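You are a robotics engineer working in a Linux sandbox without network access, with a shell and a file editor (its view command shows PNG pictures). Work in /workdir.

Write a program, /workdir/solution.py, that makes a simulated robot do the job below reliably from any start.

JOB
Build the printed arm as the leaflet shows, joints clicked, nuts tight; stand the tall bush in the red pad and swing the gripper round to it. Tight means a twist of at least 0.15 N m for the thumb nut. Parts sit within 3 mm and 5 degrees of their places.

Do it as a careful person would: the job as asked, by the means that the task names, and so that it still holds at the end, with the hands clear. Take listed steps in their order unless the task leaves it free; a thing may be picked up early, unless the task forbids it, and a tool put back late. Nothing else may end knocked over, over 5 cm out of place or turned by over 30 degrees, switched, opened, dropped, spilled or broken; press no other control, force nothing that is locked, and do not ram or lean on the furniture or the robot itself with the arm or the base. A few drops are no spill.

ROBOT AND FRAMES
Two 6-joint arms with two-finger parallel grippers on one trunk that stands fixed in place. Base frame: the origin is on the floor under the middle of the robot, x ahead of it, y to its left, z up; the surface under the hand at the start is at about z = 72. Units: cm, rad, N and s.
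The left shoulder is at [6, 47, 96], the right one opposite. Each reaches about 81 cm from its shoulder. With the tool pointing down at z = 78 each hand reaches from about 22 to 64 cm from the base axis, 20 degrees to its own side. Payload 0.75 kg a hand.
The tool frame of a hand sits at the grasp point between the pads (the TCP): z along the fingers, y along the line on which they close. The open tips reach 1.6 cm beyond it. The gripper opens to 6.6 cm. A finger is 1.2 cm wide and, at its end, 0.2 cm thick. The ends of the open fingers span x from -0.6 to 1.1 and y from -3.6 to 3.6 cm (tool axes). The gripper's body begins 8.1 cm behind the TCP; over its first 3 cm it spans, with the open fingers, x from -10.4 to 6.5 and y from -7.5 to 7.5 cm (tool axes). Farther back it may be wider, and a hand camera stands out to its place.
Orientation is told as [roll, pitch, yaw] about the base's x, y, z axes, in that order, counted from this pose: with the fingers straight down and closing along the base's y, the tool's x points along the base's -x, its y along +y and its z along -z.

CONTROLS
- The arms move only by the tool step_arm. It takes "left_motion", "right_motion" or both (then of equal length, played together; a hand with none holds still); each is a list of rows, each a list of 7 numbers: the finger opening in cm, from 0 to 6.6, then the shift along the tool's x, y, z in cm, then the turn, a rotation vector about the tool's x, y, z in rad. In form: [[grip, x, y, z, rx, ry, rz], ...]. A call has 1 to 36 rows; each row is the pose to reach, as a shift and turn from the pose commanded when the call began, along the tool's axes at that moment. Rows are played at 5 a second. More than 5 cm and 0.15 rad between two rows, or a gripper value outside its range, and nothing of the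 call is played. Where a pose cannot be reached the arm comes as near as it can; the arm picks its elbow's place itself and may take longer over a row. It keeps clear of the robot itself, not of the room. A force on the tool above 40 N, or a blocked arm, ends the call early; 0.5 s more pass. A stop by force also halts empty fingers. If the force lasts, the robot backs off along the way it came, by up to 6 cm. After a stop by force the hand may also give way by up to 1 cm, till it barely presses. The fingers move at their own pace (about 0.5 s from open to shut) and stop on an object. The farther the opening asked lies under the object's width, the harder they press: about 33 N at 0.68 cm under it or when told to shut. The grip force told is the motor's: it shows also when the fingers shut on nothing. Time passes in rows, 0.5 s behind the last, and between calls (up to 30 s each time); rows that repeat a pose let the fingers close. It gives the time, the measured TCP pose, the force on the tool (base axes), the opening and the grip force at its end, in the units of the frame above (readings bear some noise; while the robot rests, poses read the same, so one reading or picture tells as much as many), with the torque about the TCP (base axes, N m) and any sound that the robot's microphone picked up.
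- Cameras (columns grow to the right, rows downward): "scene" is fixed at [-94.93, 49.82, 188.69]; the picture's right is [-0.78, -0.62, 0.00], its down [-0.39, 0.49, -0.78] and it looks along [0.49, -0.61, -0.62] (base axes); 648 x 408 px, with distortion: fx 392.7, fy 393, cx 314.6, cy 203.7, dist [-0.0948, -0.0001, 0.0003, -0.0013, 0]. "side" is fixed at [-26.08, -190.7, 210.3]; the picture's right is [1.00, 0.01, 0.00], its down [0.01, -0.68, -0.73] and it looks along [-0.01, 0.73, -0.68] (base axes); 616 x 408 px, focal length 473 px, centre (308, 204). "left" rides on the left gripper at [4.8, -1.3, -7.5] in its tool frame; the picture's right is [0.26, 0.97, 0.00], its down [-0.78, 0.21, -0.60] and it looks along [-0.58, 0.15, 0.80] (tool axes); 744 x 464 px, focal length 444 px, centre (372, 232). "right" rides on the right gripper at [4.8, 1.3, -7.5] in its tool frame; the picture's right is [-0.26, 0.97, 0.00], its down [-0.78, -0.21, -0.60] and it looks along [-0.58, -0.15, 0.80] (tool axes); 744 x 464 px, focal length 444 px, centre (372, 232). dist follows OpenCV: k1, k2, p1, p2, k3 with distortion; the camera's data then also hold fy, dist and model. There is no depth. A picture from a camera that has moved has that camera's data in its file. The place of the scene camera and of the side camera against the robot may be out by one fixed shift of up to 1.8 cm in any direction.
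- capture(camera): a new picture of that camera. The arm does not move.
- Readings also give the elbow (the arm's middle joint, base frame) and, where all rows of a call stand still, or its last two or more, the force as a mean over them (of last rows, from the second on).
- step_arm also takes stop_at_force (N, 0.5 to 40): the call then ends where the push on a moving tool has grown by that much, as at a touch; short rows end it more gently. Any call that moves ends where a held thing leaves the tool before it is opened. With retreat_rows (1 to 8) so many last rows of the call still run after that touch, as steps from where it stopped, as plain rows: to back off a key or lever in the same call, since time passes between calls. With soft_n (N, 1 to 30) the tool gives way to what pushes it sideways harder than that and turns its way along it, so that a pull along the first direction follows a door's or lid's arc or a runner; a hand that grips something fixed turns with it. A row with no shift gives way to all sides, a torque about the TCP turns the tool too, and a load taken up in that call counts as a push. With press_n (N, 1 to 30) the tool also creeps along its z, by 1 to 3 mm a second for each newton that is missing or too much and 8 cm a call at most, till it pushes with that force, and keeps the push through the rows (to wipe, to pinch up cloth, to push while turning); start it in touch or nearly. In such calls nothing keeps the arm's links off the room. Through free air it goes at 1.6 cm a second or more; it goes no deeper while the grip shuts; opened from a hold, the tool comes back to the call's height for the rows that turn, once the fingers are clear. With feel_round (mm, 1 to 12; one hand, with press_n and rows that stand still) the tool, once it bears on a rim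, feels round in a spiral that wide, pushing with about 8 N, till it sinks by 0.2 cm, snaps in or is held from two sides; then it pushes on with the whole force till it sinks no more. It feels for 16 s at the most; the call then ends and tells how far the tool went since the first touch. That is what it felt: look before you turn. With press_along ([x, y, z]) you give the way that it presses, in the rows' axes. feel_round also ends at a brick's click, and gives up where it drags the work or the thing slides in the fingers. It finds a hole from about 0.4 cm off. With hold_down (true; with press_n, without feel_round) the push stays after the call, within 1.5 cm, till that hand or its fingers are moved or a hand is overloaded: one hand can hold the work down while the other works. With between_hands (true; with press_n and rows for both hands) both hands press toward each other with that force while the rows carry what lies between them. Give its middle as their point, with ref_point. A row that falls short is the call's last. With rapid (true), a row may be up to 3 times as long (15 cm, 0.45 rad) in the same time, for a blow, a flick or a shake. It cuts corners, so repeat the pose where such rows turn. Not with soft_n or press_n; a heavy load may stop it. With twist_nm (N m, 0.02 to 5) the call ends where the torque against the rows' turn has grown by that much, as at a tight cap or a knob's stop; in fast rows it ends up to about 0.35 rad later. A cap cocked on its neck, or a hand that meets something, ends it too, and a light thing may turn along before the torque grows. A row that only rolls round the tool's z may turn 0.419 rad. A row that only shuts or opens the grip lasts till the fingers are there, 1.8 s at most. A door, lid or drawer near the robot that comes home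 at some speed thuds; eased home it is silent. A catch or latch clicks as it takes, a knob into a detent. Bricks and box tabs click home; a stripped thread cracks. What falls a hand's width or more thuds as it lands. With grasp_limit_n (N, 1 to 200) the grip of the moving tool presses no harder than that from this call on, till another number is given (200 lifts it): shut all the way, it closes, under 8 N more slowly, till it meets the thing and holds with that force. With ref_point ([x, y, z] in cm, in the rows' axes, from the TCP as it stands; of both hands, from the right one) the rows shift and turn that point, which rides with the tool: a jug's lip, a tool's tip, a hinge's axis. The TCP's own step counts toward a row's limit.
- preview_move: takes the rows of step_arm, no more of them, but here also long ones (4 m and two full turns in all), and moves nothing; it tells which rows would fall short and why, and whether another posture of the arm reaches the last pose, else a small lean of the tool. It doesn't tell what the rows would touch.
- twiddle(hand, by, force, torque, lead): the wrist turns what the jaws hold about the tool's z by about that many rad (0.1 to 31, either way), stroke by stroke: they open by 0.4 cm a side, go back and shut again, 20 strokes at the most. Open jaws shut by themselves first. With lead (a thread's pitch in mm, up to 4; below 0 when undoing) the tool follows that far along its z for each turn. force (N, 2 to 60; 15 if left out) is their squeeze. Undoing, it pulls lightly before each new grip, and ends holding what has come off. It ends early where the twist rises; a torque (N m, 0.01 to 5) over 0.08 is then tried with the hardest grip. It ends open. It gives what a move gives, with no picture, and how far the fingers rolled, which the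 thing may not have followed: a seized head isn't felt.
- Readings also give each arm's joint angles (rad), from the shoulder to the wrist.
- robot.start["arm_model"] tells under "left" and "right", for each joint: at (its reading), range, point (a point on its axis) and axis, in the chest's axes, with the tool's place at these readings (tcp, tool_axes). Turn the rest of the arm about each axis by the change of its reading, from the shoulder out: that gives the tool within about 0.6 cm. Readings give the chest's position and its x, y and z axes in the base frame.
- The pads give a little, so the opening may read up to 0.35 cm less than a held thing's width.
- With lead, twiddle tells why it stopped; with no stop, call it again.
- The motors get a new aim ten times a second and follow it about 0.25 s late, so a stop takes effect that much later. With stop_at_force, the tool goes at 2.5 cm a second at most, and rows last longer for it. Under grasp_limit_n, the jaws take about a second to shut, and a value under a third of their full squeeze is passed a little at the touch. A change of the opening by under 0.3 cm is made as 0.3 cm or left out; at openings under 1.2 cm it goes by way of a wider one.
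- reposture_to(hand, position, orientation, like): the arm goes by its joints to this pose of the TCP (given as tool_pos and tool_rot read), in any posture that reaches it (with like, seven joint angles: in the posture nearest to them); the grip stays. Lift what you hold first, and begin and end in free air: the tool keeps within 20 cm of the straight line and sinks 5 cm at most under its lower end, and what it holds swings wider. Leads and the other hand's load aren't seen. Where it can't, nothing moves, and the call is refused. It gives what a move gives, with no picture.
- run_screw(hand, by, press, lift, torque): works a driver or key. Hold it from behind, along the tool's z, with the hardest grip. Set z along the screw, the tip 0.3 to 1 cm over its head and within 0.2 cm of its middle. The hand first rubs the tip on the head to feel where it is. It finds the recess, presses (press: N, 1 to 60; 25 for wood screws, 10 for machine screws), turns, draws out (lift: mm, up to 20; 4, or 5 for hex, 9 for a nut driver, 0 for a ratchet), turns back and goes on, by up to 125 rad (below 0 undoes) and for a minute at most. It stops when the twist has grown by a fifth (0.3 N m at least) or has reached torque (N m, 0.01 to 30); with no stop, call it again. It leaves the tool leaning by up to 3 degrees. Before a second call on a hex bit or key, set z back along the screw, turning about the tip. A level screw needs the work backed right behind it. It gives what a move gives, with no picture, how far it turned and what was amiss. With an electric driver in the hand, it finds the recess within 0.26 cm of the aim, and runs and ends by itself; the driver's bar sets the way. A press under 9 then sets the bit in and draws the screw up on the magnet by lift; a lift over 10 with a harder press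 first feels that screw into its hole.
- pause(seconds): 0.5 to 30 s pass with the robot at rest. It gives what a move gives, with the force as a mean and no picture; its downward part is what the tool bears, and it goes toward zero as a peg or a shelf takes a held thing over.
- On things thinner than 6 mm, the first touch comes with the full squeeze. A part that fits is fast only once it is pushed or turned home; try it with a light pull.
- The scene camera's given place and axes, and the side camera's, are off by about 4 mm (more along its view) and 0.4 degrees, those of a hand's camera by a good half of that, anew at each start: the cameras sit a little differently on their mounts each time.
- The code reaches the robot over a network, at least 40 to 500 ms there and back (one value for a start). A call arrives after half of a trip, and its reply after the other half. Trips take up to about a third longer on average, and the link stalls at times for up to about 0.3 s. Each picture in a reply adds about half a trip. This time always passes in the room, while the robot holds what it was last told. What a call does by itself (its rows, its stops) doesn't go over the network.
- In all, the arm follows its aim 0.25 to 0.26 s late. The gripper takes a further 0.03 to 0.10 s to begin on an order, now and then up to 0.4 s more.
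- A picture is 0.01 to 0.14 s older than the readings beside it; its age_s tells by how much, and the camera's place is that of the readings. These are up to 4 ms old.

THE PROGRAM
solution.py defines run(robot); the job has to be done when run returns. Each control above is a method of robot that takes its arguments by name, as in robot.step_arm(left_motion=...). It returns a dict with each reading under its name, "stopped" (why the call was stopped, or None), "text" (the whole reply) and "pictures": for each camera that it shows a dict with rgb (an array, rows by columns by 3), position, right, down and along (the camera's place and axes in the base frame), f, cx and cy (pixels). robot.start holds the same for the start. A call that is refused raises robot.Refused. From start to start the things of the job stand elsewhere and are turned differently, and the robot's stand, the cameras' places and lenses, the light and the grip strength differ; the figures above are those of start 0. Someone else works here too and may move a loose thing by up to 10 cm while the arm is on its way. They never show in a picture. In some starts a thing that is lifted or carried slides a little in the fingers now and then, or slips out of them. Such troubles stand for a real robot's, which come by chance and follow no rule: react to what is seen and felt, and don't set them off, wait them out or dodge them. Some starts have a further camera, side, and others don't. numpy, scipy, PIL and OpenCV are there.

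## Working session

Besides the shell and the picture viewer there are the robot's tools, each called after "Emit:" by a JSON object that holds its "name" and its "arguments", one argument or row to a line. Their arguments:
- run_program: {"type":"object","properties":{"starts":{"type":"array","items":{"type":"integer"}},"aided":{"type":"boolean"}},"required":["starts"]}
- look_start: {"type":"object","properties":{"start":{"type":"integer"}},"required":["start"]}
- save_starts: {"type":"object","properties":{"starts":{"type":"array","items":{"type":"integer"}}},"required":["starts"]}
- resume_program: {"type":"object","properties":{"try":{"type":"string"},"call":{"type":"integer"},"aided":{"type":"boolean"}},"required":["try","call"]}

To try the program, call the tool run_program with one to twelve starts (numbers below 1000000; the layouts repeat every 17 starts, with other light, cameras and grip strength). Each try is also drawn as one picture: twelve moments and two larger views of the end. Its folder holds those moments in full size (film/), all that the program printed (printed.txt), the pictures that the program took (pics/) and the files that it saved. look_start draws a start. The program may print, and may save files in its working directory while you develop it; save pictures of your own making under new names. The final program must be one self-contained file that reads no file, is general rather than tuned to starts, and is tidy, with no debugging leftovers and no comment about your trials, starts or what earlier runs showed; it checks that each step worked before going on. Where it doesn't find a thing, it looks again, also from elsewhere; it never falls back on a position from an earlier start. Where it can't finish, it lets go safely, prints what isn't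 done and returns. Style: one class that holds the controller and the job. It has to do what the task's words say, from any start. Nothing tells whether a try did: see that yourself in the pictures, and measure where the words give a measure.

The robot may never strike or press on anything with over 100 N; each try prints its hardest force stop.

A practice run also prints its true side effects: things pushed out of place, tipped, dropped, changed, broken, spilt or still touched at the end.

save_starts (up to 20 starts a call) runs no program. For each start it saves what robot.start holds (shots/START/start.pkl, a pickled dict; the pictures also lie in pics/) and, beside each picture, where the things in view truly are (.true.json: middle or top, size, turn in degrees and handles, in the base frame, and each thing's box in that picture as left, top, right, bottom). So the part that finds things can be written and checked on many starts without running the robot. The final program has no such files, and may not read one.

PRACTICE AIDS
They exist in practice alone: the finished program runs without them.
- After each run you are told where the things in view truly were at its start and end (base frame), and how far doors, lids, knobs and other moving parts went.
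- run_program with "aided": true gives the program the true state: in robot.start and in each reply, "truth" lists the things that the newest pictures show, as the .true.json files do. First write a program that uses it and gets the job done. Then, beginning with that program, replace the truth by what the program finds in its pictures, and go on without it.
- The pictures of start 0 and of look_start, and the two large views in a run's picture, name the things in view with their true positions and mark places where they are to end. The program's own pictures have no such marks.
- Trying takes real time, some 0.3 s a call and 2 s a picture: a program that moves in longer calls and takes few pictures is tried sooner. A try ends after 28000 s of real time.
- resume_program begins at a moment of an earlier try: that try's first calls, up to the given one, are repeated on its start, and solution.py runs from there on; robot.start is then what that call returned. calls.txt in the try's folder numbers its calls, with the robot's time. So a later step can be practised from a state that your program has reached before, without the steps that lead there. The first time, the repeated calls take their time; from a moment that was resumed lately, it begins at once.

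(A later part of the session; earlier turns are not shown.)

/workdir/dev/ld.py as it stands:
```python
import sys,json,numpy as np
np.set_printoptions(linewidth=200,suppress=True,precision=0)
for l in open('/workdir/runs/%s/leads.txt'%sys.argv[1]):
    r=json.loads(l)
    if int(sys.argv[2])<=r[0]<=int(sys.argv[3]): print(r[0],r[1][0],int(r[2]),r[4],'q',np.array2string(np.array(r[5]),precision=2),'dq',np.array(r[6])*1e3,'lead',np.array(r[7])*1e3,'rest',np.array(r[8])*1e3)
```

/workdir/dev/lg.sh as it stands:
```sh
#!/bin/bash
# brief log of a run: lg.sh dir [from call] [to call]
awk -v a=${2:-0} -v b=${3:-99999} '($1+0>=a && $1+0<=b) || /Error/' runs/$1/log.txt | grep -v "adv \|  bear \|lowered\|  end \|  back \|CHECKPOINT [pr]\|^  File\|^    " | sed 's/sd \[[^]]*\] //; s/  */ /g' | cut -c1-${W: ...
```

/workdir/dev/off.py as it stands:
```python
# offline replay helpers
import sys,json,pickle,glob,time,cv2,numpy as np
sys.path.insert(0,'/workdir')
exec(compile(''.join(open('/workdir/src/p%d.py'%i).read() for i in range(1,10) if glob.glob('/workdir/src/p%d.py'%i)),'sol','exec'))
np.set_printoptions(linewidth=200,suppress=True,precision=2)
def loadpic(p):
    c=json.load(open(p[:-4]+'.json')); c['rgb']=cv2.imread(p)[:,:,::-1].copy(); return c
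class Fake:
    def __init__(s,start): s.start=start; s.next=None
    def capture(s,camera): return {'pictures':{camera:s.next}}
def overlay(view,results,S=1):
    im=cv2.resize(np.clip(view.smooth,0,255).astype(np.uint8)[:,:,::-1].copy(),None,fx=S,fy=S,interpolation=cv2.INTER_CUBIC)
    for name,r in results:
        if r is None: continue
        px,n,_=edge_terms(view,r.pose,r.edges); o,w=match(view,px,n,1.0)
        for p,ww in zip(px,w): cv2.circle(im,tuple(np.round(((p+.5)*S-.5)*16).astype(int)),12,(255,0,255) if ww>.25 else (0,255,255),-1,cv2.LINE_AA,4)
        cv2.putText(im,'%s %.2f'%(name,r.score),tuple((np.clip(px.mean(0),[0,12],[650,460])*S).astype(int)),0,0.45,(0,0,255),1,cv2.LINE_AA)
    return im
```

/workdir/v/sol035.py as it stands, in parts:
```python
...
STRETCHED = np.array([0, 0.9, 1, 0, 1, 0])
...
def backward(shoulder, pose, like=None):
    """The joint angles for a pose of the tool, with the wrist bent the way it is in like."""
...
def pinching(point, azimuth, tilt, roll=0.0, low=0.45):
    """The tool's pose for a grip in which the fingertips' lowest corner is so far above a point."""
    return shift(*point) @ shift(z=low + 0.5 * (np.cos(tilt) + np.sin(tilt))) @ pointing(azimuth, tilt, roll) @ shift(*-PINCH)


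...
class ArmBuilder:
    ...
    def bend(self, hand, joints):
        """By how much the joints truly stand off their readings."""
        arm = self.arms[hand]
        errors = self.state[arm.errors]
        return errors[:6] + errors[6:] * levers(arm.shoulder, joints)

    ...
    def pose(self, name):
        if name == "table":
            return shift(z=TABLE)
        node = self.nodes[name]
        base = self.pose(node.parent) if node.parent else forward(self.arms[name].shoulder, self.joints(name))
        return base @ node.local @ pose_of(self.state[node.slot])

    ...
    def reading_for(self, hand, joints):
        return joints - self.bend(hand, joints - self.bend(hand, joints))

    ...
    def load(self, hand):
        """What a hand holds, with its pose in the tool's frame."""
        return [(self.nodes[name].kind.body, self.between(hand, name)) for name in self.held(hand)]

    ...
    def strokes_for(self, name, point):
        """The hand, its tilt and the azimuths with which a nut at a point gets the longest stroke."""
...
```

Emit:
{"name": "run_program", "arguments": {
  "starts": [7]
}}

```text
start 7: the program ran to its end; ended at 104 s after 81 calls; force stops 0; side effects: none; picture: runs/036_start7/film.png
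truly, at the start (base frame, cm): arm foot middle [51.2, 11.6, 73.2], turned -99.0 degrees; gear motor middle [37.8, 9.5, 73.9], turned -87.0 degrees; motor clamp middle [39.3, -8.1, 72.5], turned -82.0 degrees; tall bush middle [49.7, -9.8, 73.8], turned -76.0 degrees; arm column middle [61.2, 19.2, 76.6], turned -87.0 degrees; shoulder bracket middle [71.1, 14.3, 75.6], turned -122.0 degrees; upper arm middle [60.5, -16.9, 73.6], turned -93.0 degrees; forearm middle [54.0, -28.1, 73.2], turned 4.0 degrees; elbow cap middle [52.0, -14.9, 72.7], turned -83.0 degrees; gripper body middle [45.1, -18.9, 73.2], turned -98.0 degrees; gripper finger middle [41.2, -27.0, 72.6], turned -79.0 degrees; gripper finger middle [45.6, -35.3, 72.6], turned -71.0 degrees; thumb nut middle [34.6, 21.0, 72.7], turned 164.0 degrees; thumb nut middle [37.6, 15.3, 72.7], turned 157.0 degrees; thumb nut middle [48.1, 22.5, 72.7], turned -159.0 degrees; thumb nut middle [42.5, 23.9, 72.7], turned 178.0 degrees
truly, at the end (base frame, cm): arm foot middle [51.2, 11.6, 73.2], turned -99.0 degrees; gear motor middle [37.8, 9.5, 73.9], turned -87.0 degrees; motor clamp middle [39.3, -8.1, 72.5], turned -82.0 degrees; tall bush middle [49.7, -9.8, 73.8], turned -76.0 degrees; arm column middle [61.2, 19.2, 76.6], turned -87.0 degrees; shoulder bracket middle [71.1, 14.3, 75.6], turned -122.0 degrees; upper arm middle [60.5, -16.9, 73.6], turned -93.0 degrees; forearm middle [54.0, -28.1, 73.2], turned 4.0 degrees; elbow cap middle [52.0, -14.9, 72.7], turned -83.0 degrees; gripper body middle [45.1, -18.9, 73.2], turned -98.0 degrees; gripper finger middle [41.2, -27.0, 72.6], turned -79.0 degrees; gripper finger middle [45.6, -35.3, 72.6], turned -71.0 degrees; thumb nut middle [34.6, 21.0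, 72.7], turned 164.0 degrees; thumb nut middle [37.6, 15.3, 72.7], turned 157.0 degrees; thumb nut middle [48.1, 22.5, 72.7], turned -159.0 degrees; thumb nut middle [42.5, 23.9, 72.7], turned 178.0 degrees
```

```bash
cd /workdir; python - <<'E'
import pickle,numpy as np
np.set_printoptions(linewidth=200,suppress=True,precision=0)
o=pickle.load(open('runs/036_start7/e17.pkl','rb'))
for i,(q,j,b,T) in enumerate(o):
    if i<8 or i>=52: print(i,'%.3f'%q[2],'cmd-jr',(q-j)*1e3,' bk-jr',(b-j)*1e3)
E
```

```text
0 0.876 cmd-jr [ 4. -6. -9.  9. -6. -1.]  bk-jr [-1. -2.  4.  2. -2. -2.]
1 0.852 cmd-jr [ 4. -8. -5.  9. -4. -1.]  bk-jr [ 0. -3.  5.  1. -2. -0.]
2 0.852 cmd-jr [  4. -10.  -5.   9.  -4.  -1.]  bk-jr [ 0. -4.  3.  0. -2.  0.]
3 0.828 cmd-jr [  2. -10.  -3.   9.  -4.  -3.]  bk-jr [-1. -3.  4.  2.  0. -2.]
4 0.804 cmd-jr [ 2. -7. -8.  9. -1. -6.]  bk-jr [-1. -1.  3.  2. -1. -2.]
5 0.804 cmd-jr [ 2. -8. -8.  9. -3. -6.]  bk-jr [-1. -2.  2.  2. -3. -2.]
6 0.828 cmd-jr [  2. -20.   9.   9. -10.  -6.]  bk-jr [-0. -2.  1.  1.  0. -1.]
7 0.852 cmd-jr [  2. -31.   7.   9.  -9.  -3.]  bk-jr [-1. -1.  1.  2.  0. -1.]
52 0.446 cmd-jr [ -3. -20.  11.  10. -11.  -3.]  bk-jr [-1. -9. 14.  1. -7. -3.]
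53 0.422 cmd-jr [-3. -9. -4. 10. -6. -4.]  bk-jr [-1. -2.  3.  2. -2. -2.]
54 0.422 cmd-jr [ -3. -11.  -2.  10.  -6.  -4.]  bk-jr [-1. -3.  5.  2. -2. -2.]
55 0.398 cmd-jr [ -3. -24.  26.  10. -18.  -8.]  bk-jr [-1. -6. 11.  1. -7. -1.]
56 0.374 cmd-jr [ -3. -12.   2.  10.  -6.  -8.]  bk-jr [-1. -4.  6.  2. -4. -3.]
57 0.374 cmd-jr [ -3. -13.   4.  10.  -6.  -8.]  bk-jr [-1. -3.  4.  2. -2. -3.]
58 0.398 cmd-jr [ -3. -25.  28.  10. -18.  -8.]  bk-jr [-2. -3.  5.  2. -2. -3.]
59 0.422 cmd-jr [ -1. -32.  24.  10. -16.  -8.]  bk-jr [ 1. -7. 15.  1. -8. -4.]
60 0.422 cmd-jr [ -1. -32.  24.  10. -16.  -8.]  bk-jr [ 1. -8. 17.  1. -9. -4.]
61 0.446 cmd-jr [ -1. -42.  24.  10. -18.  -4.]  bk-jr [ 1. -2.  3.  1. -1. -1.]
62 0.470 cmd-jr [ -1. -53.  37.  10. -25.  -8.]  bk-jr [ 1. -2.  3.  1. -0. -1.]
63 0.470 cmd-jr [ -1. -53.  37.  10. -25.  -8.]  bk-jr [ 0. -6. 10.  2. -5. -3.]
64 0.446 cmd-jr [ -1. -41.  13.  10. -13.  -8.]  bk-jr [ 0. -7. 11.  2. -5. -3.]
65 0.422 cmd-jr [ -1. -30.   3.  12.  -9. -10.]  bk-jr [ 1. -3.  5. -0. -2. -2.]
66 0.422 cmd-jr [ -1. -30.   3.  12.  -9. -10.]  bk-jr [ 1. -6. 10.  1. -6. -3.]
67 0.409 cmd-jr [ -0. -36.   1.   6.  -7.  -4.]  bk-jr [ 1. -3.  5.  2. -2. -3.]
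68 0.417 cmd-jr [ -1. -49.  28.   3. -24.  -4.]  bk-jr [ 1. -4.  7.  1. -3. -2.]
69 0.417 cmd-jr [ -1. -47.  28.   3. -24.  -4.]  bk-jr [ 0. -6. 13.  3. -6. -5.]
70 0.412 cmd-jr [ -5. -47.  52.  11. -38. -13.]  bk-jr [-0. -7. 12.  0. -7. -3.]
71 0.426 cmd-jr [ -2. -49.  28.   9. -16.  -6.]  bk-jr [-1. -7. 14.  1. -7. -3.]
72 0.426 cmd-jr [ -2. -49.  28.  10. -16.  -6.]  bk-jr [-1. -6. 11.  1. -5. -2.]
73 0.426 cmd-jr [  1. -42.  56.   9. -35. -15.]  bk-jr [-1. -3.  6.  1. -2. -2.]
74 0.421 cmd-jr [ -5. -48.  75.   5. -48. -15.]  bk-jr [-1. -6. 11. -0. -6. -2.]
75 0.421 cmd-jr [ -3. -48.  75.   5. -48. -15.]  bk-jr [ 0. -7. 12.  0. -6. -3.]
76 0.421 cmd-jr [ -1. -33.  47.   8. -31.  -3.]  bk-jr [ 1. -1.  1. -0. -1. -1.]
77 0.424 cmd-jr [ -4. -26.  37.  10. -20.  -6.]  bk-jr [-1. -7. 14.  2. -6. -5.]
```

```bash
cd /workdir; W=200 dev/lg.sh 035_start6 600 700 | head -12; python dev/ld.py 035_start6 638 643 | head; echo; W=200 dev/lg.sh 035_start1 800 1100 | head -24; echo;  W=200 dev/lg.sh 035_start4 726 1100 | head -24
```

```text
612 1012 picked open 1.14 inhand [-0. 1.3 0.6 0.3 0.1 -0. ]
624 1039 above [-0.3 0.9 20. -0.6 0.5 0.7] hub 0.1 [53.1, 0.7, 99.0] y-75.0 t1
633 1054 ! step_arm heard: snap ['heard']
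636 1056 looked [ 0.2 0.4 0.1 -0.2 -0.1 -0. ] hub 0.0 [53.0, 0.6, 97.0] y-75.0 t0
640 1060 released [ 0.1 0.4 -0.1 -0.2 -0. 0. ] hub 0.1 [53.0, 0.6, 97.0] y-75.0 t0
640 1060 score 0.62 [ 0.1 0.4 -0.1 -0.2 -0. 0. ] 
640 1060 CHECKPOINT step 5 real 901
641 1066 ! step_arm right hand out of reach, approached as far as the arm can: row 11 (row 11: the arm would meet the other arm; short by 0.7 cm and 0.07 rad) []
641 1066 SETBACK the right arm didn't get where it was sent
642 1067 ! step_arm right hand out of reach, approached as far as the arm can: row 1 (row 1: the arm would meet the other arm; short by 1.1 cm and 0.0 rad) []
642 1067 SETBACK the right arm didn't get where it was sent
643 1068 ! step_arm right hand out of reach, approached as far as the arm can: row 1 (row 1: the arm would meet the other arm; short by 1.5 cm and 0.0 rad) []
638 l 0 5 q [-1.11  0.8   0.91  1.11  1.32 -1.54] dq [-64. -45.  61.   1.  59. -24.] lead [  0. -31.   9.  -2.  -1.  -3.] rest [  3. -19.   2.  -0.  -3.  -1.]

802 1271 released [-0.1 0.3 6. 0. -0.3 1.6] hub 0.4 [54.1, -1.7, 101.2] y-140.0 t0
802 1271 score 0.57 [-0.1 0.3 6. 0. -0.3 1.6] 
802 1271 strokes right 54 [91.21 -4.79] [-0. 0. 6. 0. -0. 0.] 
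819 1306 ! step_arm stopped in row 4 (right hand): the arm was blocked; the commanded pose is now the measured one ['stops so far', 'stopped in row 4 (right hand)']
824 1313 ! step_arm stopped in row 4 (right hand): the arm was blocked; the commanded pose is now the measured one ['stops so far', 'stopped in row 4 (right hand)']
829 1319 ! step_arm stopped in row 1 (right hand): the arm was blocked; the commanded pose is now the measured one ['stops so far', 'stopped in row 1 (right hand)']
830 1320 ! step_arm stopped in row 3 (right hand): the arm was blocked; the commanded pose is now the measured one ['stops so far', 'stopped in row 3 (right hand)']
850 1350 ! step_arm stopped in row 4 (right hand): the force on the tool passed its limit at 40 N (the readings are from after the stop); the commanded pose is now the measured one ['stops so far', 's
931 1468 ! step_arm heard: pop | stopped in row 4 (right hand): the force on the tool passed its limit at 40 N (the readings are from after the stop); the commanded pose is now the measured one ['hear
932 1470 ! step_arm stopped in row 2 (right hand): the force on the tool passed its limit at 40 N (the readings are from after the stop); the commanded pose is now the measured one ['stops so far', 's
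933 1472 ! step_arm heard: snap | stopped in row 11 (right hand): the force on the tool passed its limit at 40 N (the readings are from after the stop); the commanded pose is now the measured one ['he
989 1554 ! step_arm heard: pop | stopped in row 4 (right hand): the force on the tool passed its limit at 40 N (the readings are from after the stop); the commanded pose is now the measured one ['hear
990 1555 ! step_arm stopped in row 1 (right hand): the held thing left the tool; the commanded pose is now the measured one ['stops so far', 'stopped in row 1 (right hand)']
991 1561 ! step_arm heard: snap ['heard', 'stops so far']
1005 1579 ! step_arm stopped in row 4 (right hand): the force on the tool passed its limit at 40 N (the readings are from after the stop); the commanded pose is now the measured one ['stops so far', '
1007 1583 ! step_arm stopped in row 10 (right hand): the force on the tool passed its limit at 40 N (the readings are from after the stop); the commanded pose is now the measured one ['stops so far', 
1025 1609 ! step_arm stopped in row 4 (right hand): the force on the tool passed its limit at 40 N (the readings are from after the stop); the commanded pose is now the measured one ['stops so far', '
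1027 1614 ! step_arm stopped in row 10 (right hand): the force on the tool passed its limit at 40 N (the readings are from after the stop); the commanded pose is now the measured one ['stops so far', 
1040 1635 ! step_arm right hand out of reach, approached as far as the arm can: row 2 (row 2: the arm is stretched; short by 0.6 cm and 0.017 rad) ['stops so far']
1040 1635 olution.py", line 1252, in glide

726 1184 released [ 0.4 0.4 0.3 0.9 -1. 0.7] hub 1.1 [53.4, 0.7, 99.4] y-74.0 t2
726 1184 score 0.72 [ 0.4 0.4 0.3 0.9 -1. 0.7] 
726 1184 CHECKPOINT step 7 real 1090
726 1184 plan black nut 1 to bracket 2.8 left w2.1 t48 r0 
739 1202 picked open 2.05 inhand [-0.1 -0.2 1.1 -0.3 0.2 0. ]
751 1225 above [ 1.6 -1.9 16. 1. -1.3 -0.1] hub 0.9 [54.4, -1.7, 102.1] y-94.0 t1
759 1236 looked [ 0.1 0.9 5.8 0.3 -0.8 -0. ] hub 1.1 [54.1, -1.7, 101.2] y-94.0 t0
763 1240 released [ 0.1 0.4 5.7 1.3 -0.4 0.5] hub 1.0 [54.1, -1.7, 101.2] y-94.0 t0
763 1240 score 0.59 [ 0.1 0.4 5.7 1.3 -0.4 0.5] 
763 1240 strokes right 54 [90.86 -5.14] [-0. 0. 5.7 0. 0. 0. ] 
782 1279 ! step_arm stopped in row 4 (right hand): the force on the tool passed its limit at 40 N (the readings are from after the stop); the commanded pose is now the measured one ['stops so far', 's
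783 1280 ! step_arm heard: pop ['heard', 'stops so far']
784 1286 ! step_arm heard: thud ['heard', 'stops so far']
875 1412 ! step_arm stopped in row 6 (right hand): the held thing left the tool; the commanded pose is now the measured one ['stops so far', 'stopped in row 6 (right hand)']
878 1420 ! step_arm right hand out of reach, approached as far as the arm can: row 6 (row 6: the arm is stretched; short by 0.4 cm and 0.0 rad) ['stops so far']
1078 1699 ! step_arm stopped in row 4 (right hand): the force on the tool passed its limit at 40 N (the readings are from after the stop); the commanded pose is now the measured one ['stops so far', '
1080 1704 ! step_arm heard: snap | stopped in row 3 (right hand): the force on the tool passed its limit at 40 N (the readings are from after the stop); the commanded pose is now the measured one ['he
1080 1704 Traceback (most recent call last):
```

```bash
cd /workdir; ls runs/035_start1/film | head -30; awk '$1>=802 && $1<=835' runs/035_start1/log.txt | grep -v "  adv" | cut -c1-130 | head -20; python dev/ld.py 035_start1 803 820 | cut -c1-150 | head -20; for s in 5 8 11; do echo $s; grep -E "strokes|  end " runs/035_start$s/log.txt | awk '/strokes/{print; n=0} /end/{n++; if(n<3) print}' | cut -c1-110 | tail -6; done
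```

```text
00_0s.png
01_50s.png
02_96s.png
03_155s.png
04_252s.png
05_388s.png
06_597s.png
07_737s.png
08_912s.png
09_1127s.png
10_1389s.png
11_1635s.png
802 1271   released [-0.1  0.3  6.   0.  -0.3  1.6] sd [0.2 0.3 0.2 0.6 0.5 1.6] hub 0.4 [54.1, -1.7, 101.2] y-140.0 t0
802 1271 CHECKPOINT released black nut 1
802 1271   score 0.57 [-0.1  0.3  6.   0.  -0.3  1.6] 
802 1271   strokes right 54 [91.21 -4.79] [-0.  0.  6.  0. -0.  0.] 
819 1306    ! step_arm stopped in row 4 (right hand): the arm was blocked; the commanded pose is now the measured one ['stops so f
819 1306   back [ -2.2   2.6 -13.4] firm 0 [ 0.  0.  6.  0. -0. -0.] [54.2, -1.7, 101.2] y-142.0 t0
824 1313    ! step_arm stopped in row 4 (right hand): the arm was blocked; the commanded pose is now the measured one ['stops so f
824 1313   back [ -5.8   3.8 -22.9] firm 0 [-0.  -0.1  6.1 -0.3  0.8 -0. ] [54.2, -1.7, 101.2] y-142.0 t0
829 1319    ! step_arm stopped in row 1 (right hand): the arm was blocked; the commanded pose is now the measured one ['stops so f
830 1320    ! step_arm stopped in row 3 (right hand): the arm was blocked; the commanded pose is now the measured one ['stops so f
831 1322   end [0.42] slid [-0.1  0.5  0.3] [-0.  -0.1  6.1 -0.3  0.8 -0. ] 
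832 1327   back [ 3.4 -0.2 11.2] firm 0 [-0.  -0.1  5.9 -0.3  0.8 -0. ] [54.1, -1.7, 101.2] y-143.0 t0
803 l 0 11 q [-0.51 -0.27  1.97 -0.03  1.1  -0.05] dq [ 218. -793.  857.  247.  393. -356.] lead [ -7. -15.   5.  12.   4. -12.] rest [ -9.  -3.  -2. 
804 l 0 27 q [-0.47  0.69  1.69 -2.05  0.94 -0.72] dq [   35.   959.  -276. -2019.  -156.  -674.] lead [  0.  13. -28.  -1.   2.  -8.] rest [  3.   1.
806 l 0 6 q [-0.53  0.79  1.51 -2.07  0.89 -0.78] dq [ -62.  105. -186.  -13.  -60.  -64.] lead [ -3.   2. -11.  -2.  -2.   0.] rest [ -1. -10.  -4.  
808 l 0 3 q [-0.54  0.8   1.5  -2.07  0.89 -0.78] dq [-7.  4. -8.  2. -5. -7.] lead [-4. -1. -9.  0. -4.  7.] rest [ -1. -13.  -2.   0.  -2.   5.]
809 l 0 2 q [-0.54  0.8   1.49 -2.07  0.87 -0.78] dq [ -5.   0. -10.   1. -14.   1.] lead [-5. -1. -6. -4. -3.  8.] rest [ -2. -13.   1.  -2.  -1.   6
810 l 0 3 q [-0.55  0.81  1.48 -2.07  0.87 -0.78] dq [-7.  4. -7. -3. -4. -2.] lead [-4. -1. -7. -3. -5.  2.] rest [ -1. -13.  -0.  -2.  -3.   4.]
811 l 0 2 q [-0.55  0.81  1.47 -2.07  0.86 -0.79] dq [ -2.   8. -15.   3.  -7.  -9.] lead [-6. -2. -4. -8. -5.  6.] rest [ -3. -14.   3.  -6.  -3.   8
812 l 0 2 q [-0.56  0.82  1.46 -2.07  0.86 -0.79] dq [ -7.   5. -10.  -1.  -6.  -3.] lead [-4. -1. -3. -9. -3.  8.] rest [ -1. -13.   4.  -8.  -1.  10
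813 l 0 2 q [-0.56  0.82  1.46 -2.07  0.85 -0.79] dq [-1.  0. -0. -5. -3.  2.] lead [-3. -2. -3. -4. -0.  6.] rest [ -0. -14.   4.  -3.   2.   8.]
814 r 0 29 q [ 0.5   0.98  0.28  0.87  1.41 -0.98] dq [  239.   205.  -561.  -648.     4. -2578.] lead [  6. -13.  21.  -5.  -9.  -6.] rest [  3. -25.
816 r 0 5 q [ 0.51  1.    0.29  0.86  1.43 -0.97] dq [  5. -17.  77.  -3. -14. -15.] lead [  2.  13. -67.  -4.  16.  18.] rest [ -1.   1. -38.  -3.  1
817 r 0 4 q [ 0.5   1.07  0.23  0.87  1.48 -0.94] dq [ -2.  73. -57.   7.  54.  32.] lead [ -4. -55.  12.  -5. -38. -42.] rest [ -1. -43.   5.  -6. -3
818 r 0 2 q [ 0.5   1.05  0.25  0.87  1.47 -1.  ] dq [  0. -18.  20.  -1. -11. -60.] lead [ -4. -37.  -8.  -4. -27.  18.] rest [ -1. -43. -15.  -6. -2
819 r 0 4 q [ 0.5   1.06  0.24  0.89  1.45 -0.92] dq [ -3.   7.  -8.  23. -16.  75.] lead [0. 0. 0. 0. 0. 0.] rest [ 0. -8. -3.  0. -4.  0.]
820 r 0 5 q [ 0.5   1.08  0.22  0.87  1.49 -0.88] dq [  1.  16. -23. -19.  36.  43.] lead [ -1. -57.  -9.  13.  -9. -10.] rest [ -1. -43.  -2.  14. -1
5
788 1196   strokes right 54 [91.12 -4.88] [ 0.  -0.   5.9 -0.   0.   0. ] 
815 1239   end [-0.19] slid [ 0.6 -1.7  0.7] [-0.1 -0.   5.8 -0.4  0.3  0. ] 
819 1249   end [-0.19] slid [ 0.4 -0.3  0.4] [-0.1 -0.   5.6 -0.4  0.3  0. ] 
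1025 1584   strokes left 54 [ 11.11 -96.89] [ 0.  -0.   6.1  0.   0.   0. ] 
1045 1620   end [-0.] slid [-0.9  0.5  1.1] [-0.   0.   6.1  0.3  0.1 -0.1] 
1059 1640   end [-0.09] slid [0.  1.4 1. ] [-0.   0.   5.9  0.5  0.2 -0.1] 
8
771 1283   strokes right 54 [91.25 -4.75] [ 0.  -0.   6.2 -0.   0.   0. ] 
807 1340   end [-0.07] slid [-1.1  1.7 -1.4] [-0.  -0.   6.2 -0.5 -0.  -0.1] 
811 1349   end [0.08] slid [-0.9  0.7 -1.4] [-0.  -0.   6.  -0.5 -0.  -0.1] 
1022 1721   strokes left 54 [ 11.2 -96.8] [ 0.  -0.   6.1 -0.   0.   0. ] 
1046 1765   end [-0.17] slid [-0.6 -0.3  0.7] [-0.   0.   6.1  0.3  0.2 -0. ] 
1064 1791   end [-0.22] slid [-2.  -1.7  0.2] [-0.   0.   5.8  0.5  0.2 -0. ] 
11
817 1502   strokes right 54 [46.12  4.12] [ 0.   0.   7.2 -0.  -0.   0. ] 
842 1550   end [-0.08] slid [-0.4  0.2 -0.6] [-0.   0.   7.1  0.2  0.5  0.1] 
860 1578   end [-0.19] slid [-0.4  0.2 -0.4] [-0.   0.   7.   0.2  0.7  0.2] 
1200 2134   strokes left 54 [ -4.25 -76.25] [ 0.  -0.   5.9  0.  -0.  -0. ] 
1223 2180   end [-0.12] slid [-0.6  0.4  1.4] [-0.   0.   5.9  0.3  0.   0.1] 
1240 2206   end [-0.] slid [0.1 0.5 1. ] [-0.   0.   5.8  0.5  0.   0.1] 
```

View /workdir/runs/035_start1/film.png

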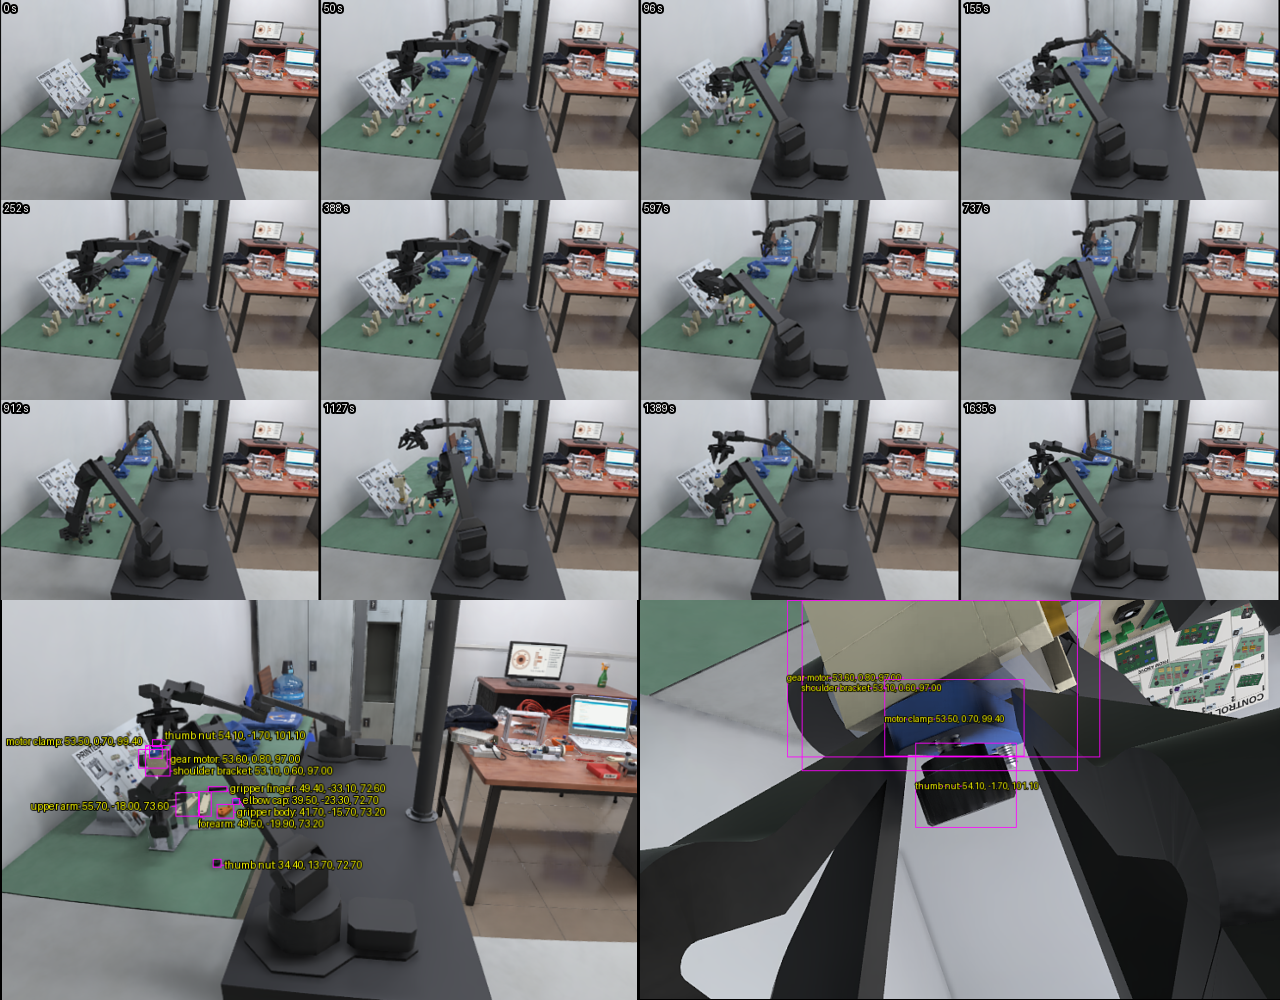

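```bash
cd /workdir; cat dev/t31.py; cat > dev/t45.py <<'E'
from t31 import *
for run,ck,name in (('035_start1',802,'black nut'),('035_start4',763,'black nut'),('035_start7',106,'brass nut'),('035_start3',320,'brass nut')):
    b=load('/workdir/runs/%s/ck/%d.pkl'%(run,ck)); T=b.task; P=(b.pose(T.parent)@T.seat)[:3,3]
    h,tl,az=b.strokes_for(T.name,P); arm=b.arms[h]
    print(run,h,np.degrees(tl).round(),np.degrees(az[[0,-1]]).round(),'seat',P.round(2),'bend',b.bend(h,STRETCHED).round(3))
    for dz in (0,0.6,3.1):
        q=backward(arm.shoulder,pinching(P+[0,0,dz],az[0],tl)); print('  ',dz,q.round(2),b.reading_for(h,q).round(2))
E
cd dev; python t45.py 2>&1 | tail -20
```

```text
from off import *
import pickle
def load(f):
    b=ArmBuilder.__new__(ArmBuilder); b.__dict__.update(pickle.load(open(f,'rb')))
    for n,v in b.nodes.items(): v.kind=KINDS[kind_of(n)] if v.kind else None
    return b
if __name__=='__main__':
  for f in('149','160'):
    b=load('/workdir/runs/018_start0/ck/%s.pkl'%f)
    G=b.between('brass nut 1','left'); c=carry(G,jaws(2.1).corners); print(c[np.argsort(c[:,2])[:4]].round(2),np.degrees(np.arccos(-G[2,2])))
    print(b.miss('brass nut 1','foot',shift(-3.7,0,1.2)).round(3), b.pose('brass nut 1')[:3,3],b.pose('foot')[:3,3], b.pose('left')[:3,2])
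035_start1 right 54.0 [91. -5.] seat [54.62 -1.32 99.83] bend [ 0.03  0.01 -0.   -0.06 -0.05 -0.04]
   0 [ 0.53  0.88  0.58  0.84  1.24 -1.16] [ 0.5   0.88  0.58  0.91  1.28 -1.13]
   0.6 [ 0.53  0.89  0.54  0.84  1.25 -1.14] [ 0.5   0.89  0.55  0.9   1.3  -1.11]
   3.1 [ 0.53  0.97  0.31  0.81  1.36 -1.02] [ 0.5   0.96  0.32  0.87  1.41 -0.99]
035_start4 right 54.0 [91. -5.] seat [54.88 -1.66 99.85] bend [ 0.   -0.   -0.   -0.01 -0.04  0.03]
   0 [ 0.53  0.88  0.58  0.84  1.23 -1.17] [ 0.52  0.88  0.58  0.85  1.27 -1.2 ]
   0.6 [ 0.53  0.89  0.55  0.84  1.25 -1.15] [ 0.52  0.89  0.55  0.85  1.29 -1.18]
   3.1 [ 0.53  0.96  0.33  0.81  1.35 -1.03] [ 0.52  0.96  0.33  0.82  1.39 -1.06]
035_start7 right 38.0 [82. 10.] seat [58.05 -3.28 85.41] bend [-0.03  0.   -0.01  0.07  0.05  0.05]
   0 [ 0.55  1.07  0.56  0.56  1.12 -1.03] [ 0.59  1.07  0.57  0.48  1.06 -1.07]
   0.6 [ 0.55  1.07  0.55  0.55  1.13 -1.02] [ 0.59  1.07  0.55  0.48  1.08 -1.06]
   3.1 [ 0.55  1.07  0.46  0.53  1.2  -0.97] [ 0.59  1.07  0.47  0.46  1.15 -1.01]
035_start3 left 38.0 [   7. -101.] seat [50.63 -0.86 85.4 ] bend [ 0.01  0.   -0.   -0.03  0.06  0.03]
   0 [-1.    1.05  0.61  0.63  1.23 -1.25] [-1.01  1.04  0.61  0.66  1.17 -1.29]
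   0.6 [-1.    1.04  0.59  0.62  1.24 -1.24] [-1.01  1.04  0.6   0.65  1.18 -1.28]
   3.1 [-1.    1.04  0.52  0.61  1.31 -1.2 ] [-1.01  1.03  0.53  0.64  1.24 -1.23]
```

```bash
cd /workdir; W=130 dev/lg.sh 035_start8 1182 1330 | head -24; python dev/ld.py 035_start8 1235 1240 | cut -c1-140|head -3; echo; W=190 dev/lg.sh 035_start5 1656 1800 | head -20
```

```text
1182 2015 looked [-0.3 0.4 -0.3 -0.1 0.1 0.1] hub -1.4 [52.9, 3.1, 100.6] y-128.0 t0
1182 2015 CHECKPOINT step 9 real 2215
1182 2015 plan upper arm to motor 3.9 right w4.0 t20 r0 
1184 2023 SETBACK the upper arm has been moved
1190 2034 plan upper arm to motor 3.0 right w4.0 t10 r0 
1203 2053 picked open 3.87 inhand [-0.4 0. 1.4 0.2 0.2 0.1]
1218 2083 above [-1.9 -0.2 17.3 -0.4 0. -0.8] hub -1.1 [48.0, -5.0, 96.3] y-76.0 t89
1234 2102 looked [ 0.3 0.7 1.2 -0.2 0.2 -1.7] hub -1.0 [49.6, -4.9, 96.3] y-75.0 t90
1238 2111 ! step_arm stopped in row 4 (right hand): the arm was blocked; the commanded pose is now the measured one ['stops so far
1241 2113 looked [-0.4 0.3 1. -0.6 0. -1.7] hub -0.7 [49.7, -4.8, 96.3] y-75.0 t90
1254 2129 regripped [-0.7 1.1 0.4 -0. 1.6 -3.3] 
1258 2139 ! step_arm stopped in row 5 (right hand): the arm was blocked; the commanded pose is now the measured one ['stops so far
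1261 2140 looked [-0.6 1.3 0.1 -0.5 1.6 -3. ] hub -0.8 [49.6, -4.7, 95.7] y-75.0 t90
1269 2156 above [ 1.9 1.7 18.7 -0.2 2.3 0.3] hub -0.7 [48.0, -5.4, 96.1] y-75.0 t90
1283 2173 looked [ 0.4 0.8 0.9 -0.6 1.5 -2.8] hub -0.6 [49.6, -4.7, 95.7] y-75.0 t90
1286 2182 ! step_arm stopped in row 5 (right hand): the arm was blocked; the commanded pose is now the measured one ['stops so far
1289 2183 looked [ 0.6 0.8 1. -1. 1.5 -2.9] hub -0.6 [49.6, -4.7, 95.8] y-75.0 t90
1302 2200 regripped [ 0.3 0.4 1.3 -0.6 0.6 -5. ] 
1306 2210 ! step_arm stopped in row 5 (right hand): the arm was blocked; the commanded pose is now the measured one ['stops so far
1309 2211 looked [ 0.2 0.5 0.9 -0.8 0.7 -3. ] hub -0.4 [49.7, -4.7, 95.8] y-75.0 t90
1318 2227 above [ 0.8 0. 19.1 -0.3 2.2 -1. ] hub -0.3 [48.0, -5.4, 96.0] y-74.0 t90
RuntimeError: the upper arm doesn't go on
1235 r 1 12 q [ 1.01  0.66  1.63 -2.38  0.94  1.19] dq [-1.  3. -4.  1. -1.  1.] lead [-85.  -2. -22.  15.   6. -21.] rest [ -3.  -4. -11.  
1236 r 1 1 q [ 1.01  0.66  1.63 -2.38  0.94  1.19] dq [-0.  0. -1.  0. -0. -0.] lead [-87.  -0. -24.  14.   4. -21.] rest [ -3.  -4. -11.   
1237 r 1 7 q [ 1.01  0.66  1.63 -2.38  0.94  1.19] dq [-1. -0. -1.  1. -3. -2.] lead [-124.    0.  -27.   22.   11.  -20.] rest [ -3.  -4. -

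1656 2472 released [-0.1 0.4 -0.8 0.8 0.4 -1.1] hub -1.7 [49.6, -4.6, 95.8] y-76.0 t90
1656 2472 score 0.46 [-0.1 0.4 -0.8 0.8 0.4 -1.1] 
1656 2472 CHECKPOINT step 10 real 2771
1656 2472 plan forearm to upper arm 2.5 right w3.0 t0 r0 
1668 2493 picked open 2.88 inhand [-0.2 0.2 1.7 0.2 0.3 0.7]
1680 2516 above [-0.5 0.6 27.7 0.3 -0. -0.7] hub -1.7 [47.9, -11.4, 89.1] y-76.0 t91
1696 2535 ! step_arm stopped in row 4 (right hand): the force on the tool passed its limit at 40 N (the readings are from after the stop); the commanded pose is now the measured one ['stops 
1699 2536 looked [ 5. 18.2 -9. 2.3 -2.7 -1.3] hub -0.0 [46.9, -11.4, 93.4] y-87.0 t40
1701 2540 ! step_arm stopped in row 2 (right hand): the force on the tool passed its limit at 48 N (the readings are from after the stop); the commanded pose is now the measured one ['stops 
1704 2541 looked [ 4.7 18.3 -9.7 1.9 -2. -2.1] hub 0.1 [47.0, -11.5, 93.5] y-86.0 t39
1705 2544 ! step_arm heard: thud ['heard', 'stops so far']
1719 2559 ! step_arm stopped in row 1 (right hand): the force on the tool passed its limit at 57 N (the readings are from after the stop); the commanded pose is now the measured one ['stops 
1720 2561 SETBACK the jaws missed the forearm
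1720 2561 Traceback (most recent call last):
IndexError: list index out of range
```

```bash
cd /workdir; W=140 dev/lg.sh 035_start11 1180 2000 | grep -v "score\|CHECKP" | head -52
```

```text
1188 2116 above [-0.9 -0.1 11.7 1.2 -0.9 -0. ] hub -3.3 [58.0, 3.0, 101.7] y-100.0 t2
1196 2128 looked [ 0.2 0.3 5.9 0.3 0.3 -0.1] hub -3.7 [58.0, 3.1, 101.2] y-101.0 t0
1200 2134 released [0.1 0.3 5.9 0.1 0.6 0. ] hub -3.7 [58.0, 3.1, 101.2] y-101.0 t0
1200 2134 strokes left 54 [ -4.25 -76.25] [ 0. -0. 5.9 0. -0. -0. ] 
1532 2706 looked [-0. 0.4 -0.2 0.4 0.1 0.7] hub -3.9 [58.0, 3.1, 100.6] y-131.0 t0
1532 2706 plan upper arm to motor 4.0 right w4.0 t20 r0 
1545 2728 picked open 3.87 inhand [ 0. -0.1 1.2 -0. 0.2 0.2]
1560 2768 above [-0.1 0.2 16.7 0.1 -0.5 -0.2] hub -4.2 [52.7, -4.9, 96.3] y-80.0 t90
1574 2787 looked [-0.3 0.7 1.7 0.5 0.1 -0.3] hub -4.0 [54.2, -4.7, 96.3] y-79.0 t90
1578 2797 ! step_arm stopped in row 4 (right hand): the arm was blocked; the commanded pose is now the measured one ['stops so far', 'stoppe
1581 2798 looked [-0.6 0.2 0.8 0.1 0.2 -0.6] hub -4.1 [54.3, -4.6, 96.3] y-79.0 t90
1594 2816 regripped [-1. 0. 0.5 0.8 0.9 -0.7] 
1598 2827 ! step_arm stopped in row 4 (right hand): the arm was blocked; the commanded pose is now the measured one ['stops so far', 'stoppe
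1601 2828 looked [-0.6 0.4 0.4 0.4 0.9 -1.1] hub -4.1 [54.3, -4.5, 95.7] y-79.0 t90
1609 2845 above [-1.2 5.3 18.5 0.4 0.6 -0.7] hub -4.1 [52.5, -4.8, 96.3] y-79.0 t90
1624 2865 looked [-0. 0.1 1.1 -0.3 0.2 -1.1] hub -4.0 [54.2, -4.6, 95.8] y-79.0 t89
1628 2875 ! step_arm stopped in row 3 (right hand): the arm was blocked; the commanded pose is now the measured one ['stops so far', 'stoppe
1631 2876 looked [ 0.2 -0.3 0.6 -0.2 0.3 -2.1] hub -4.1 [54.3, -4.5, 95.8] y-79.0 t90
1644 2894 regripped [ 0.1 -0.4 0.5 -0.5 0.8 -3.8] 
1647 2903 ! step_arm stopped in row 1 (right hand): the arm was blocked; the commanded pose is now the measured one ['stops so far', 'stoppe
1650 2904 looked [ 0.6 -0.4 0.2 -0.5 0.4 -3.1] hub -4.2 [54.3, -4.5, 95.7] y-79.0 t90
1657 2920 above [-4.8 3.9 19.6 -0.1 0.3 -1.5] hub -4.0 [52.5, -4.8, 96.4] y-79.0 t91
1672 2941 looked [-3.5 -0.5 5.6 0.3 -0.6 -4.7] hub -3.3 [53.9, -4.7, 95.8] y-79.0 t90
1678 2954 ! step_arm stopped in row 3 (right hand): the arm was blocked; the commanded pose is now the measured one ['stops so far', 'stoppe
1681 2956 looked [-3.2 0.2 1.4 0.1 -0. -4.5] hub -3.0 [54.4, -4.6, 95.9] y-78.0 t90
1694 2975 regripped [-3.6 -0.3 1.3 0.3 -0.1 -7. ] 
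1698 2986 ! step_arm heard: snap | stopped in row 5 (right hand): the arm was blocked; the commanded pose is now the measured one ['heard', 
1701 2987 looked [-3.3 -0.3 -0.1 0.2 -0.3 -3.7] hub -3.2 [54.5, -4.6, 95.9] y-78.0 t90
1705 2993 released [-3.4 2. 0.5 0.8 0. -6.4] hub -3.2 [54.5, -4.6, 95.9] y-78.0 t90
1705 2993 plan forearm to upper arm 2.8 right w3.0 t0 r0 
1720 3020 picked open 2.89 inhand [-0.1 0. 1.2 0.5 -0.2 -0.4]
1731 3041 above [-0.2 1.1 28. -0.1 0. -0.2] hub -3.1 [52.2, -10.5, 88.1] y-78.0 t91
1754 3071 looked [ 1.3 -0.1 0.6 -0.6 -4.1 -0.4] hub 0.9 [55.5, -10.2, 88.1] y-77.0 t89
1755 3075 ! step_arm heard: snap ['heard', 'stops so far']
1758 3076 looked [ 0.2 0.1 0.2 -0.7 -0.7 -0.7] hub 1.5 [55.7, -10.2, 88.1] y-73.0 t90
1762 3082 released [ 0.2 -0.1 0.4 -1. -0.4 -0.7] hub 1.2 [55.6, -10.2, 88.1] y-74.0 t90
1762 3082 plan cap to upper arm 2.4 right w2.4 t10 r0 
1775 3107 picked open 2.31 inhand [ 0.1 -0.3 0.5 -0.9 -0.7 0.3]
1788 3136 above [ 0.7 -1.7 15.8 -0.3 0.3 0.4] hub 0.8 [53.3, -10.3, 93.9] y106.0 t90
1798 3152 ! step_arm heard: snap ['heard', 'stops so far']
1801 3153 looked [-0.1 0.2 0.3 0.1 -0.5 0.4] hub 0.8 [54.8, -9.9, 94.1] y106.0 t90
1805 3158 released [-0.2 0.2 0.3 -0.5 0.2 0.2] hub 0.6 [54.8, -9.9, 94.1] y106.0 t90
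1805 3158 plan body to forearm 3.9 right w4.2 t20 r0 
1820 3191 picked open 4.08 inhand [-0.5 -0.3 1.6 -0.4 -0.2 0.1]
1828 3209 above [-0.9 0.6 19.4 -0.2 0.2 -0. ] hub 0.6 [52.7, -11.5, 80.9] y-74.0 t89
1844 3230 looked [-0.7 -0.7 1.9 -0.1 0.5 -0.3] hub 0.8 [54.5, -11.0, 80.8] y-74.0 t90
1848 3237 ! step_arm heard: snap ['heard', 'stops so far']
1850 3239 looked [-0.9 -0.1 1.2 0.1 1.3 -0. ] hub 0.9 [54.7, -11.1, 80.8] y-74.0 t90
1853 3243 released [-1. -0.1 1.6 0.3 0.8 -0.2] hub 0.8 [54.5, -11.0, 80.8] y-74.0 t90
1853 3243 plan finger 1 to body 3.1 right w1.6 t28 r0 
1866 3265 picked open 1.48 inhand [-0.1 1. 0.5 -0.2 0.3 0.4]
1877 3284 above [-0.5 0.3 17.4 0.1 0. 0. ] hub 0.9 [52.7, -13.2, 76.8] y-74.0 t90
```

```bash
cd /workdir; p(){ awk -v a=$2 -v b=$3 '$1>=a && $1<=b' runs/035_start$1/log.txt | sed 's/sd \[[^]]*\] //; s/  */ /g; s/ rest.*//' | cut -c1-${4:-110} | head -${5:-30}; }; p 8 1219 1241; echo; p 5 1681 1697; python dev/ld.py 035_start5 1693 1696 | cut -c1-140; echo;  W=130 dev/lg.sh 035_start11 1877 2000 | grep -v "score\|CHECKP" | head -22
```

```text
1219 2085 adv 14.2 [ 0.24 -0.92 0.59]
1220 2086 adv 11.6 [-0.16 0.63 0. ]
1221 2087 adv 9.2 [ 0.25 -0.97 -0.22]
1222 2089 adv 7.8 [ 0.23 -0.92 0.07]
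1223 2090 adv 7.2 [ 0.23 -0.89 0.19]
1223 2090 lowered [-0. -0.2 7.2 -0.1 0.1 -0.1] 
1224 2091 bear 2 [-0.1 0.4 6.9 -0. 0.2 -0.3] F [-8. -8. 0.]
1225 2093 bear 5 [ 0.1 0.4 6.1 -0.1 0.1 -0.7] F [-10. -8. 0.]
1226 2094 bear 5 [ 0.1 0.4 6. -0.1 0.1 -0.7] F [-11. -8. 0.]
1227 2096 bear 10 [ 0.3 0.3 4.4 -0.2 0.2 -0.8] F [-10. 1. -2.]
1228 2097 bear 10 [ 0.5 0.4 3.7 -0.2 0.2 -0.8] F [-13. -6. -1.]
1229 2098 bear 10 [ 0.4 0.4 2.8 -0.1 0.1 -0.7] F [-12. -6. 0.]
1230 2099 bear 10 [ 0.4 0.4 2.1 0. -0. -0.8] F [-15. -7. 1.]
1231 2100 bear 10 [ 0.3 0.4 1.5 0. -0. -0.8] F [-15. -8. -0.]
1234 2102 looked [ 0.3 0.7 1.2 -0.2 0.2 -1.7] hub -1.0 [49.6, -4.9, 96.3] y-75.0 t90
1235 2107 bear 10 [ 0.2 0.3 0.3 -0.3 0.1 -1.8] F [-16. -4. 1.]
1236 2108 bear 10 [ 0.1 0.3 0.1 -0.3 0.1 -1.8] F [-19. -9. 0.]
1237 2110 bear 15 [ 0.1 0.4 -0.3 -0.4 0.2 -1.8] F [-23. -7. -1.]
1238 2111 ! step_arm stopped in row 4 (right hand): the arm was blocked; the commanded pose is now the measure
1238 2111 bear 20 [ 0. -0. 0.3 -0.4 -0. -1.7] F [-4. -7. 2.]
1241 2113 looked [-0.4 0.3 1. -0.6 0. -1.7] hub -0.7 [49.7, -4.8, 96.3] y-75.0 t90

1681 2518 adv 24.7 [-0.02 0.09 0.5 ]
1682 2519 adv 22.2 [ 0.3 -1.21 0.25]
1683 2520 adv 21.3 [ 0.23 -0.91 0.24]
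1684 2521 adv 18.8 [ 0.09 -0.39 0.74]
1685 2523 adv 18.1 [ 0.29 -1.16 1.04]
1686 2524 adv 17.3 [ 0.31 -1.26 1.06]
1687 2524 adv 16.3 [ 0.25 -1.02 0.88]
1687 2524 lowered [-0.3 -0.9 16.3 -0.2 -0.1 -0.1] 
1688 2526 bear 2 [-0.4 0. 15.2 -0.1 0.2 0.2] F [-19. -12. -0.]
1689 2527 bear 2 [-0.5 0. 14.9 -0.1 0.2 0. ] F [-20. -13. -1.]
1690 2528 bear 5 [-1.5 2.7 13.1 0.3 0.3 -0.1] F [-20. -12. 3.]
1691 2529 bear 5 [-2.3 4.2 11.7 0.5 0.4 -0.2] F [-21. -12. 3.]
1692 2530 bear 5 [-2.6 4.8 11.3 0.5 0.5 -0.2] F [-19. -11. 3.]
1693 2531 bear 10 [-1.5 10.5 5.3 1.2 0.4 -0.7] F [-17. -6. 2.]
1694 2532 bear 10 [ 2.1 14.9 -2. 1.7 -0.1 -1.2] F [-14. -6. 5.]
1695 2534 bear 10 [ 6.4 17.1 -10.8 2. -0.6 -1.3] F [-18. -12. 7.]
1696 2535 ! step_arm stopped in row 4 (right hand): the force on the tool passed its limit at 40 N (the readin
1696 2535 bear 10 [ 6.2 17. -11.6 1.9 -1.1 -1.3] F [-7. -2. 1.]
1693 r 1 4 q [ 0.92  0.55  1.89 -2.32  1.09 -0.65] dq [-11.   1. -18.  -9.  -5.   2.] lead [-54.   5. -11.   4.   4.  -1.] rest [-19.  -6.  
1694 r 1 3 q [ 0.9   0.56  1.87 -2.32  1.08 -0.65] dq [-15.   3. -20.  -3.  -8.  -0.] lead [-48.  12. -11.   2.  -1.  -5.] rest [-19.  -6.  
1695 r 1 4 q [ 0.89  0.57  1.85 -2.33  1.07 -0.65] dq [-17.   9. -26.  -4. -10.  -5.] lead [-42.  14. -11.   0.  -5.  -6.] rest [-19.  -6.  
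1696 r 1 4 q [ 0.89  0.57  1.84 -2.32  1.08 -0.66] dq [  2.   4.  -8.  12.   2. -10.] lead [0. 0. 0. 0. 0. 0.] rest [ 0. -8. -3.  0. -4.  0.

1877 3284 above [-0.5 0.3 17.4 0.1 0. 0. ] hub 0.9 [52.7, -13.2, 76.8] y-74.0 t90
1892 3303 looked [ 0.1 0.1 1.2 -0.5 -0.4 0.8] hub 1.4 [54.4, -12.9, 76.8] y-74.0 t90
1899 3315 ! step_arm heard: pop ['heard', 'stops so far']
1900 3316 ! step_arm heard: pop ['heard', 'stops so far']
1901 3318 ! step_arm heard: snap | stopped in row 4 (right hand): the force on the tool passed its limit at 40 N (the readings are
1904 3319 looked [ 6.5 5.1 -17.3 1.2 -0.4 -0.2] hub 1.4 [56.3, -13.0, 77.1] y-74.0 t93
1908 3326 released [ 7.5 5. -17. 1.4 0. -0.2] hub 0.9 [54.3, -12.1, 76.3] y-73.0 t89
1908 3326 plan finger 2 to body 3.2 right w1.6 t28 r0 
1921 3350 picked open 1.48 inhand [-0.1 -0.3 0.3 0.2 0.1 -0.2]
1932 3370 above [ 0.7 -0.5 18.4 0.1 -0.3 -0.2] hub 1.3 [51.7, -9.4, 77.2] y-74.0 t91
1954 3400 looked [ -2.1 5.2 -20.4 0.2 0.5 -0.6] hub 0.2 [53.8, -8.4, 78.1] y-75.0 t69
1960 3412 ! step_arm stopped in row 1 (right hand): the force on the tool passed its limit at 40 N (the readings are from after th
1963 3414 looked [-10.2 6.5 -22.6 0.1 0.3 -0.5] hub -0.1 [53.3, -7.8, 78.4] y-75.0 t61
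1979 3441 SETBACK the jaws missed the finger
1979 3441 Traceback (most recent call last):
IndexError: list index out of range
```

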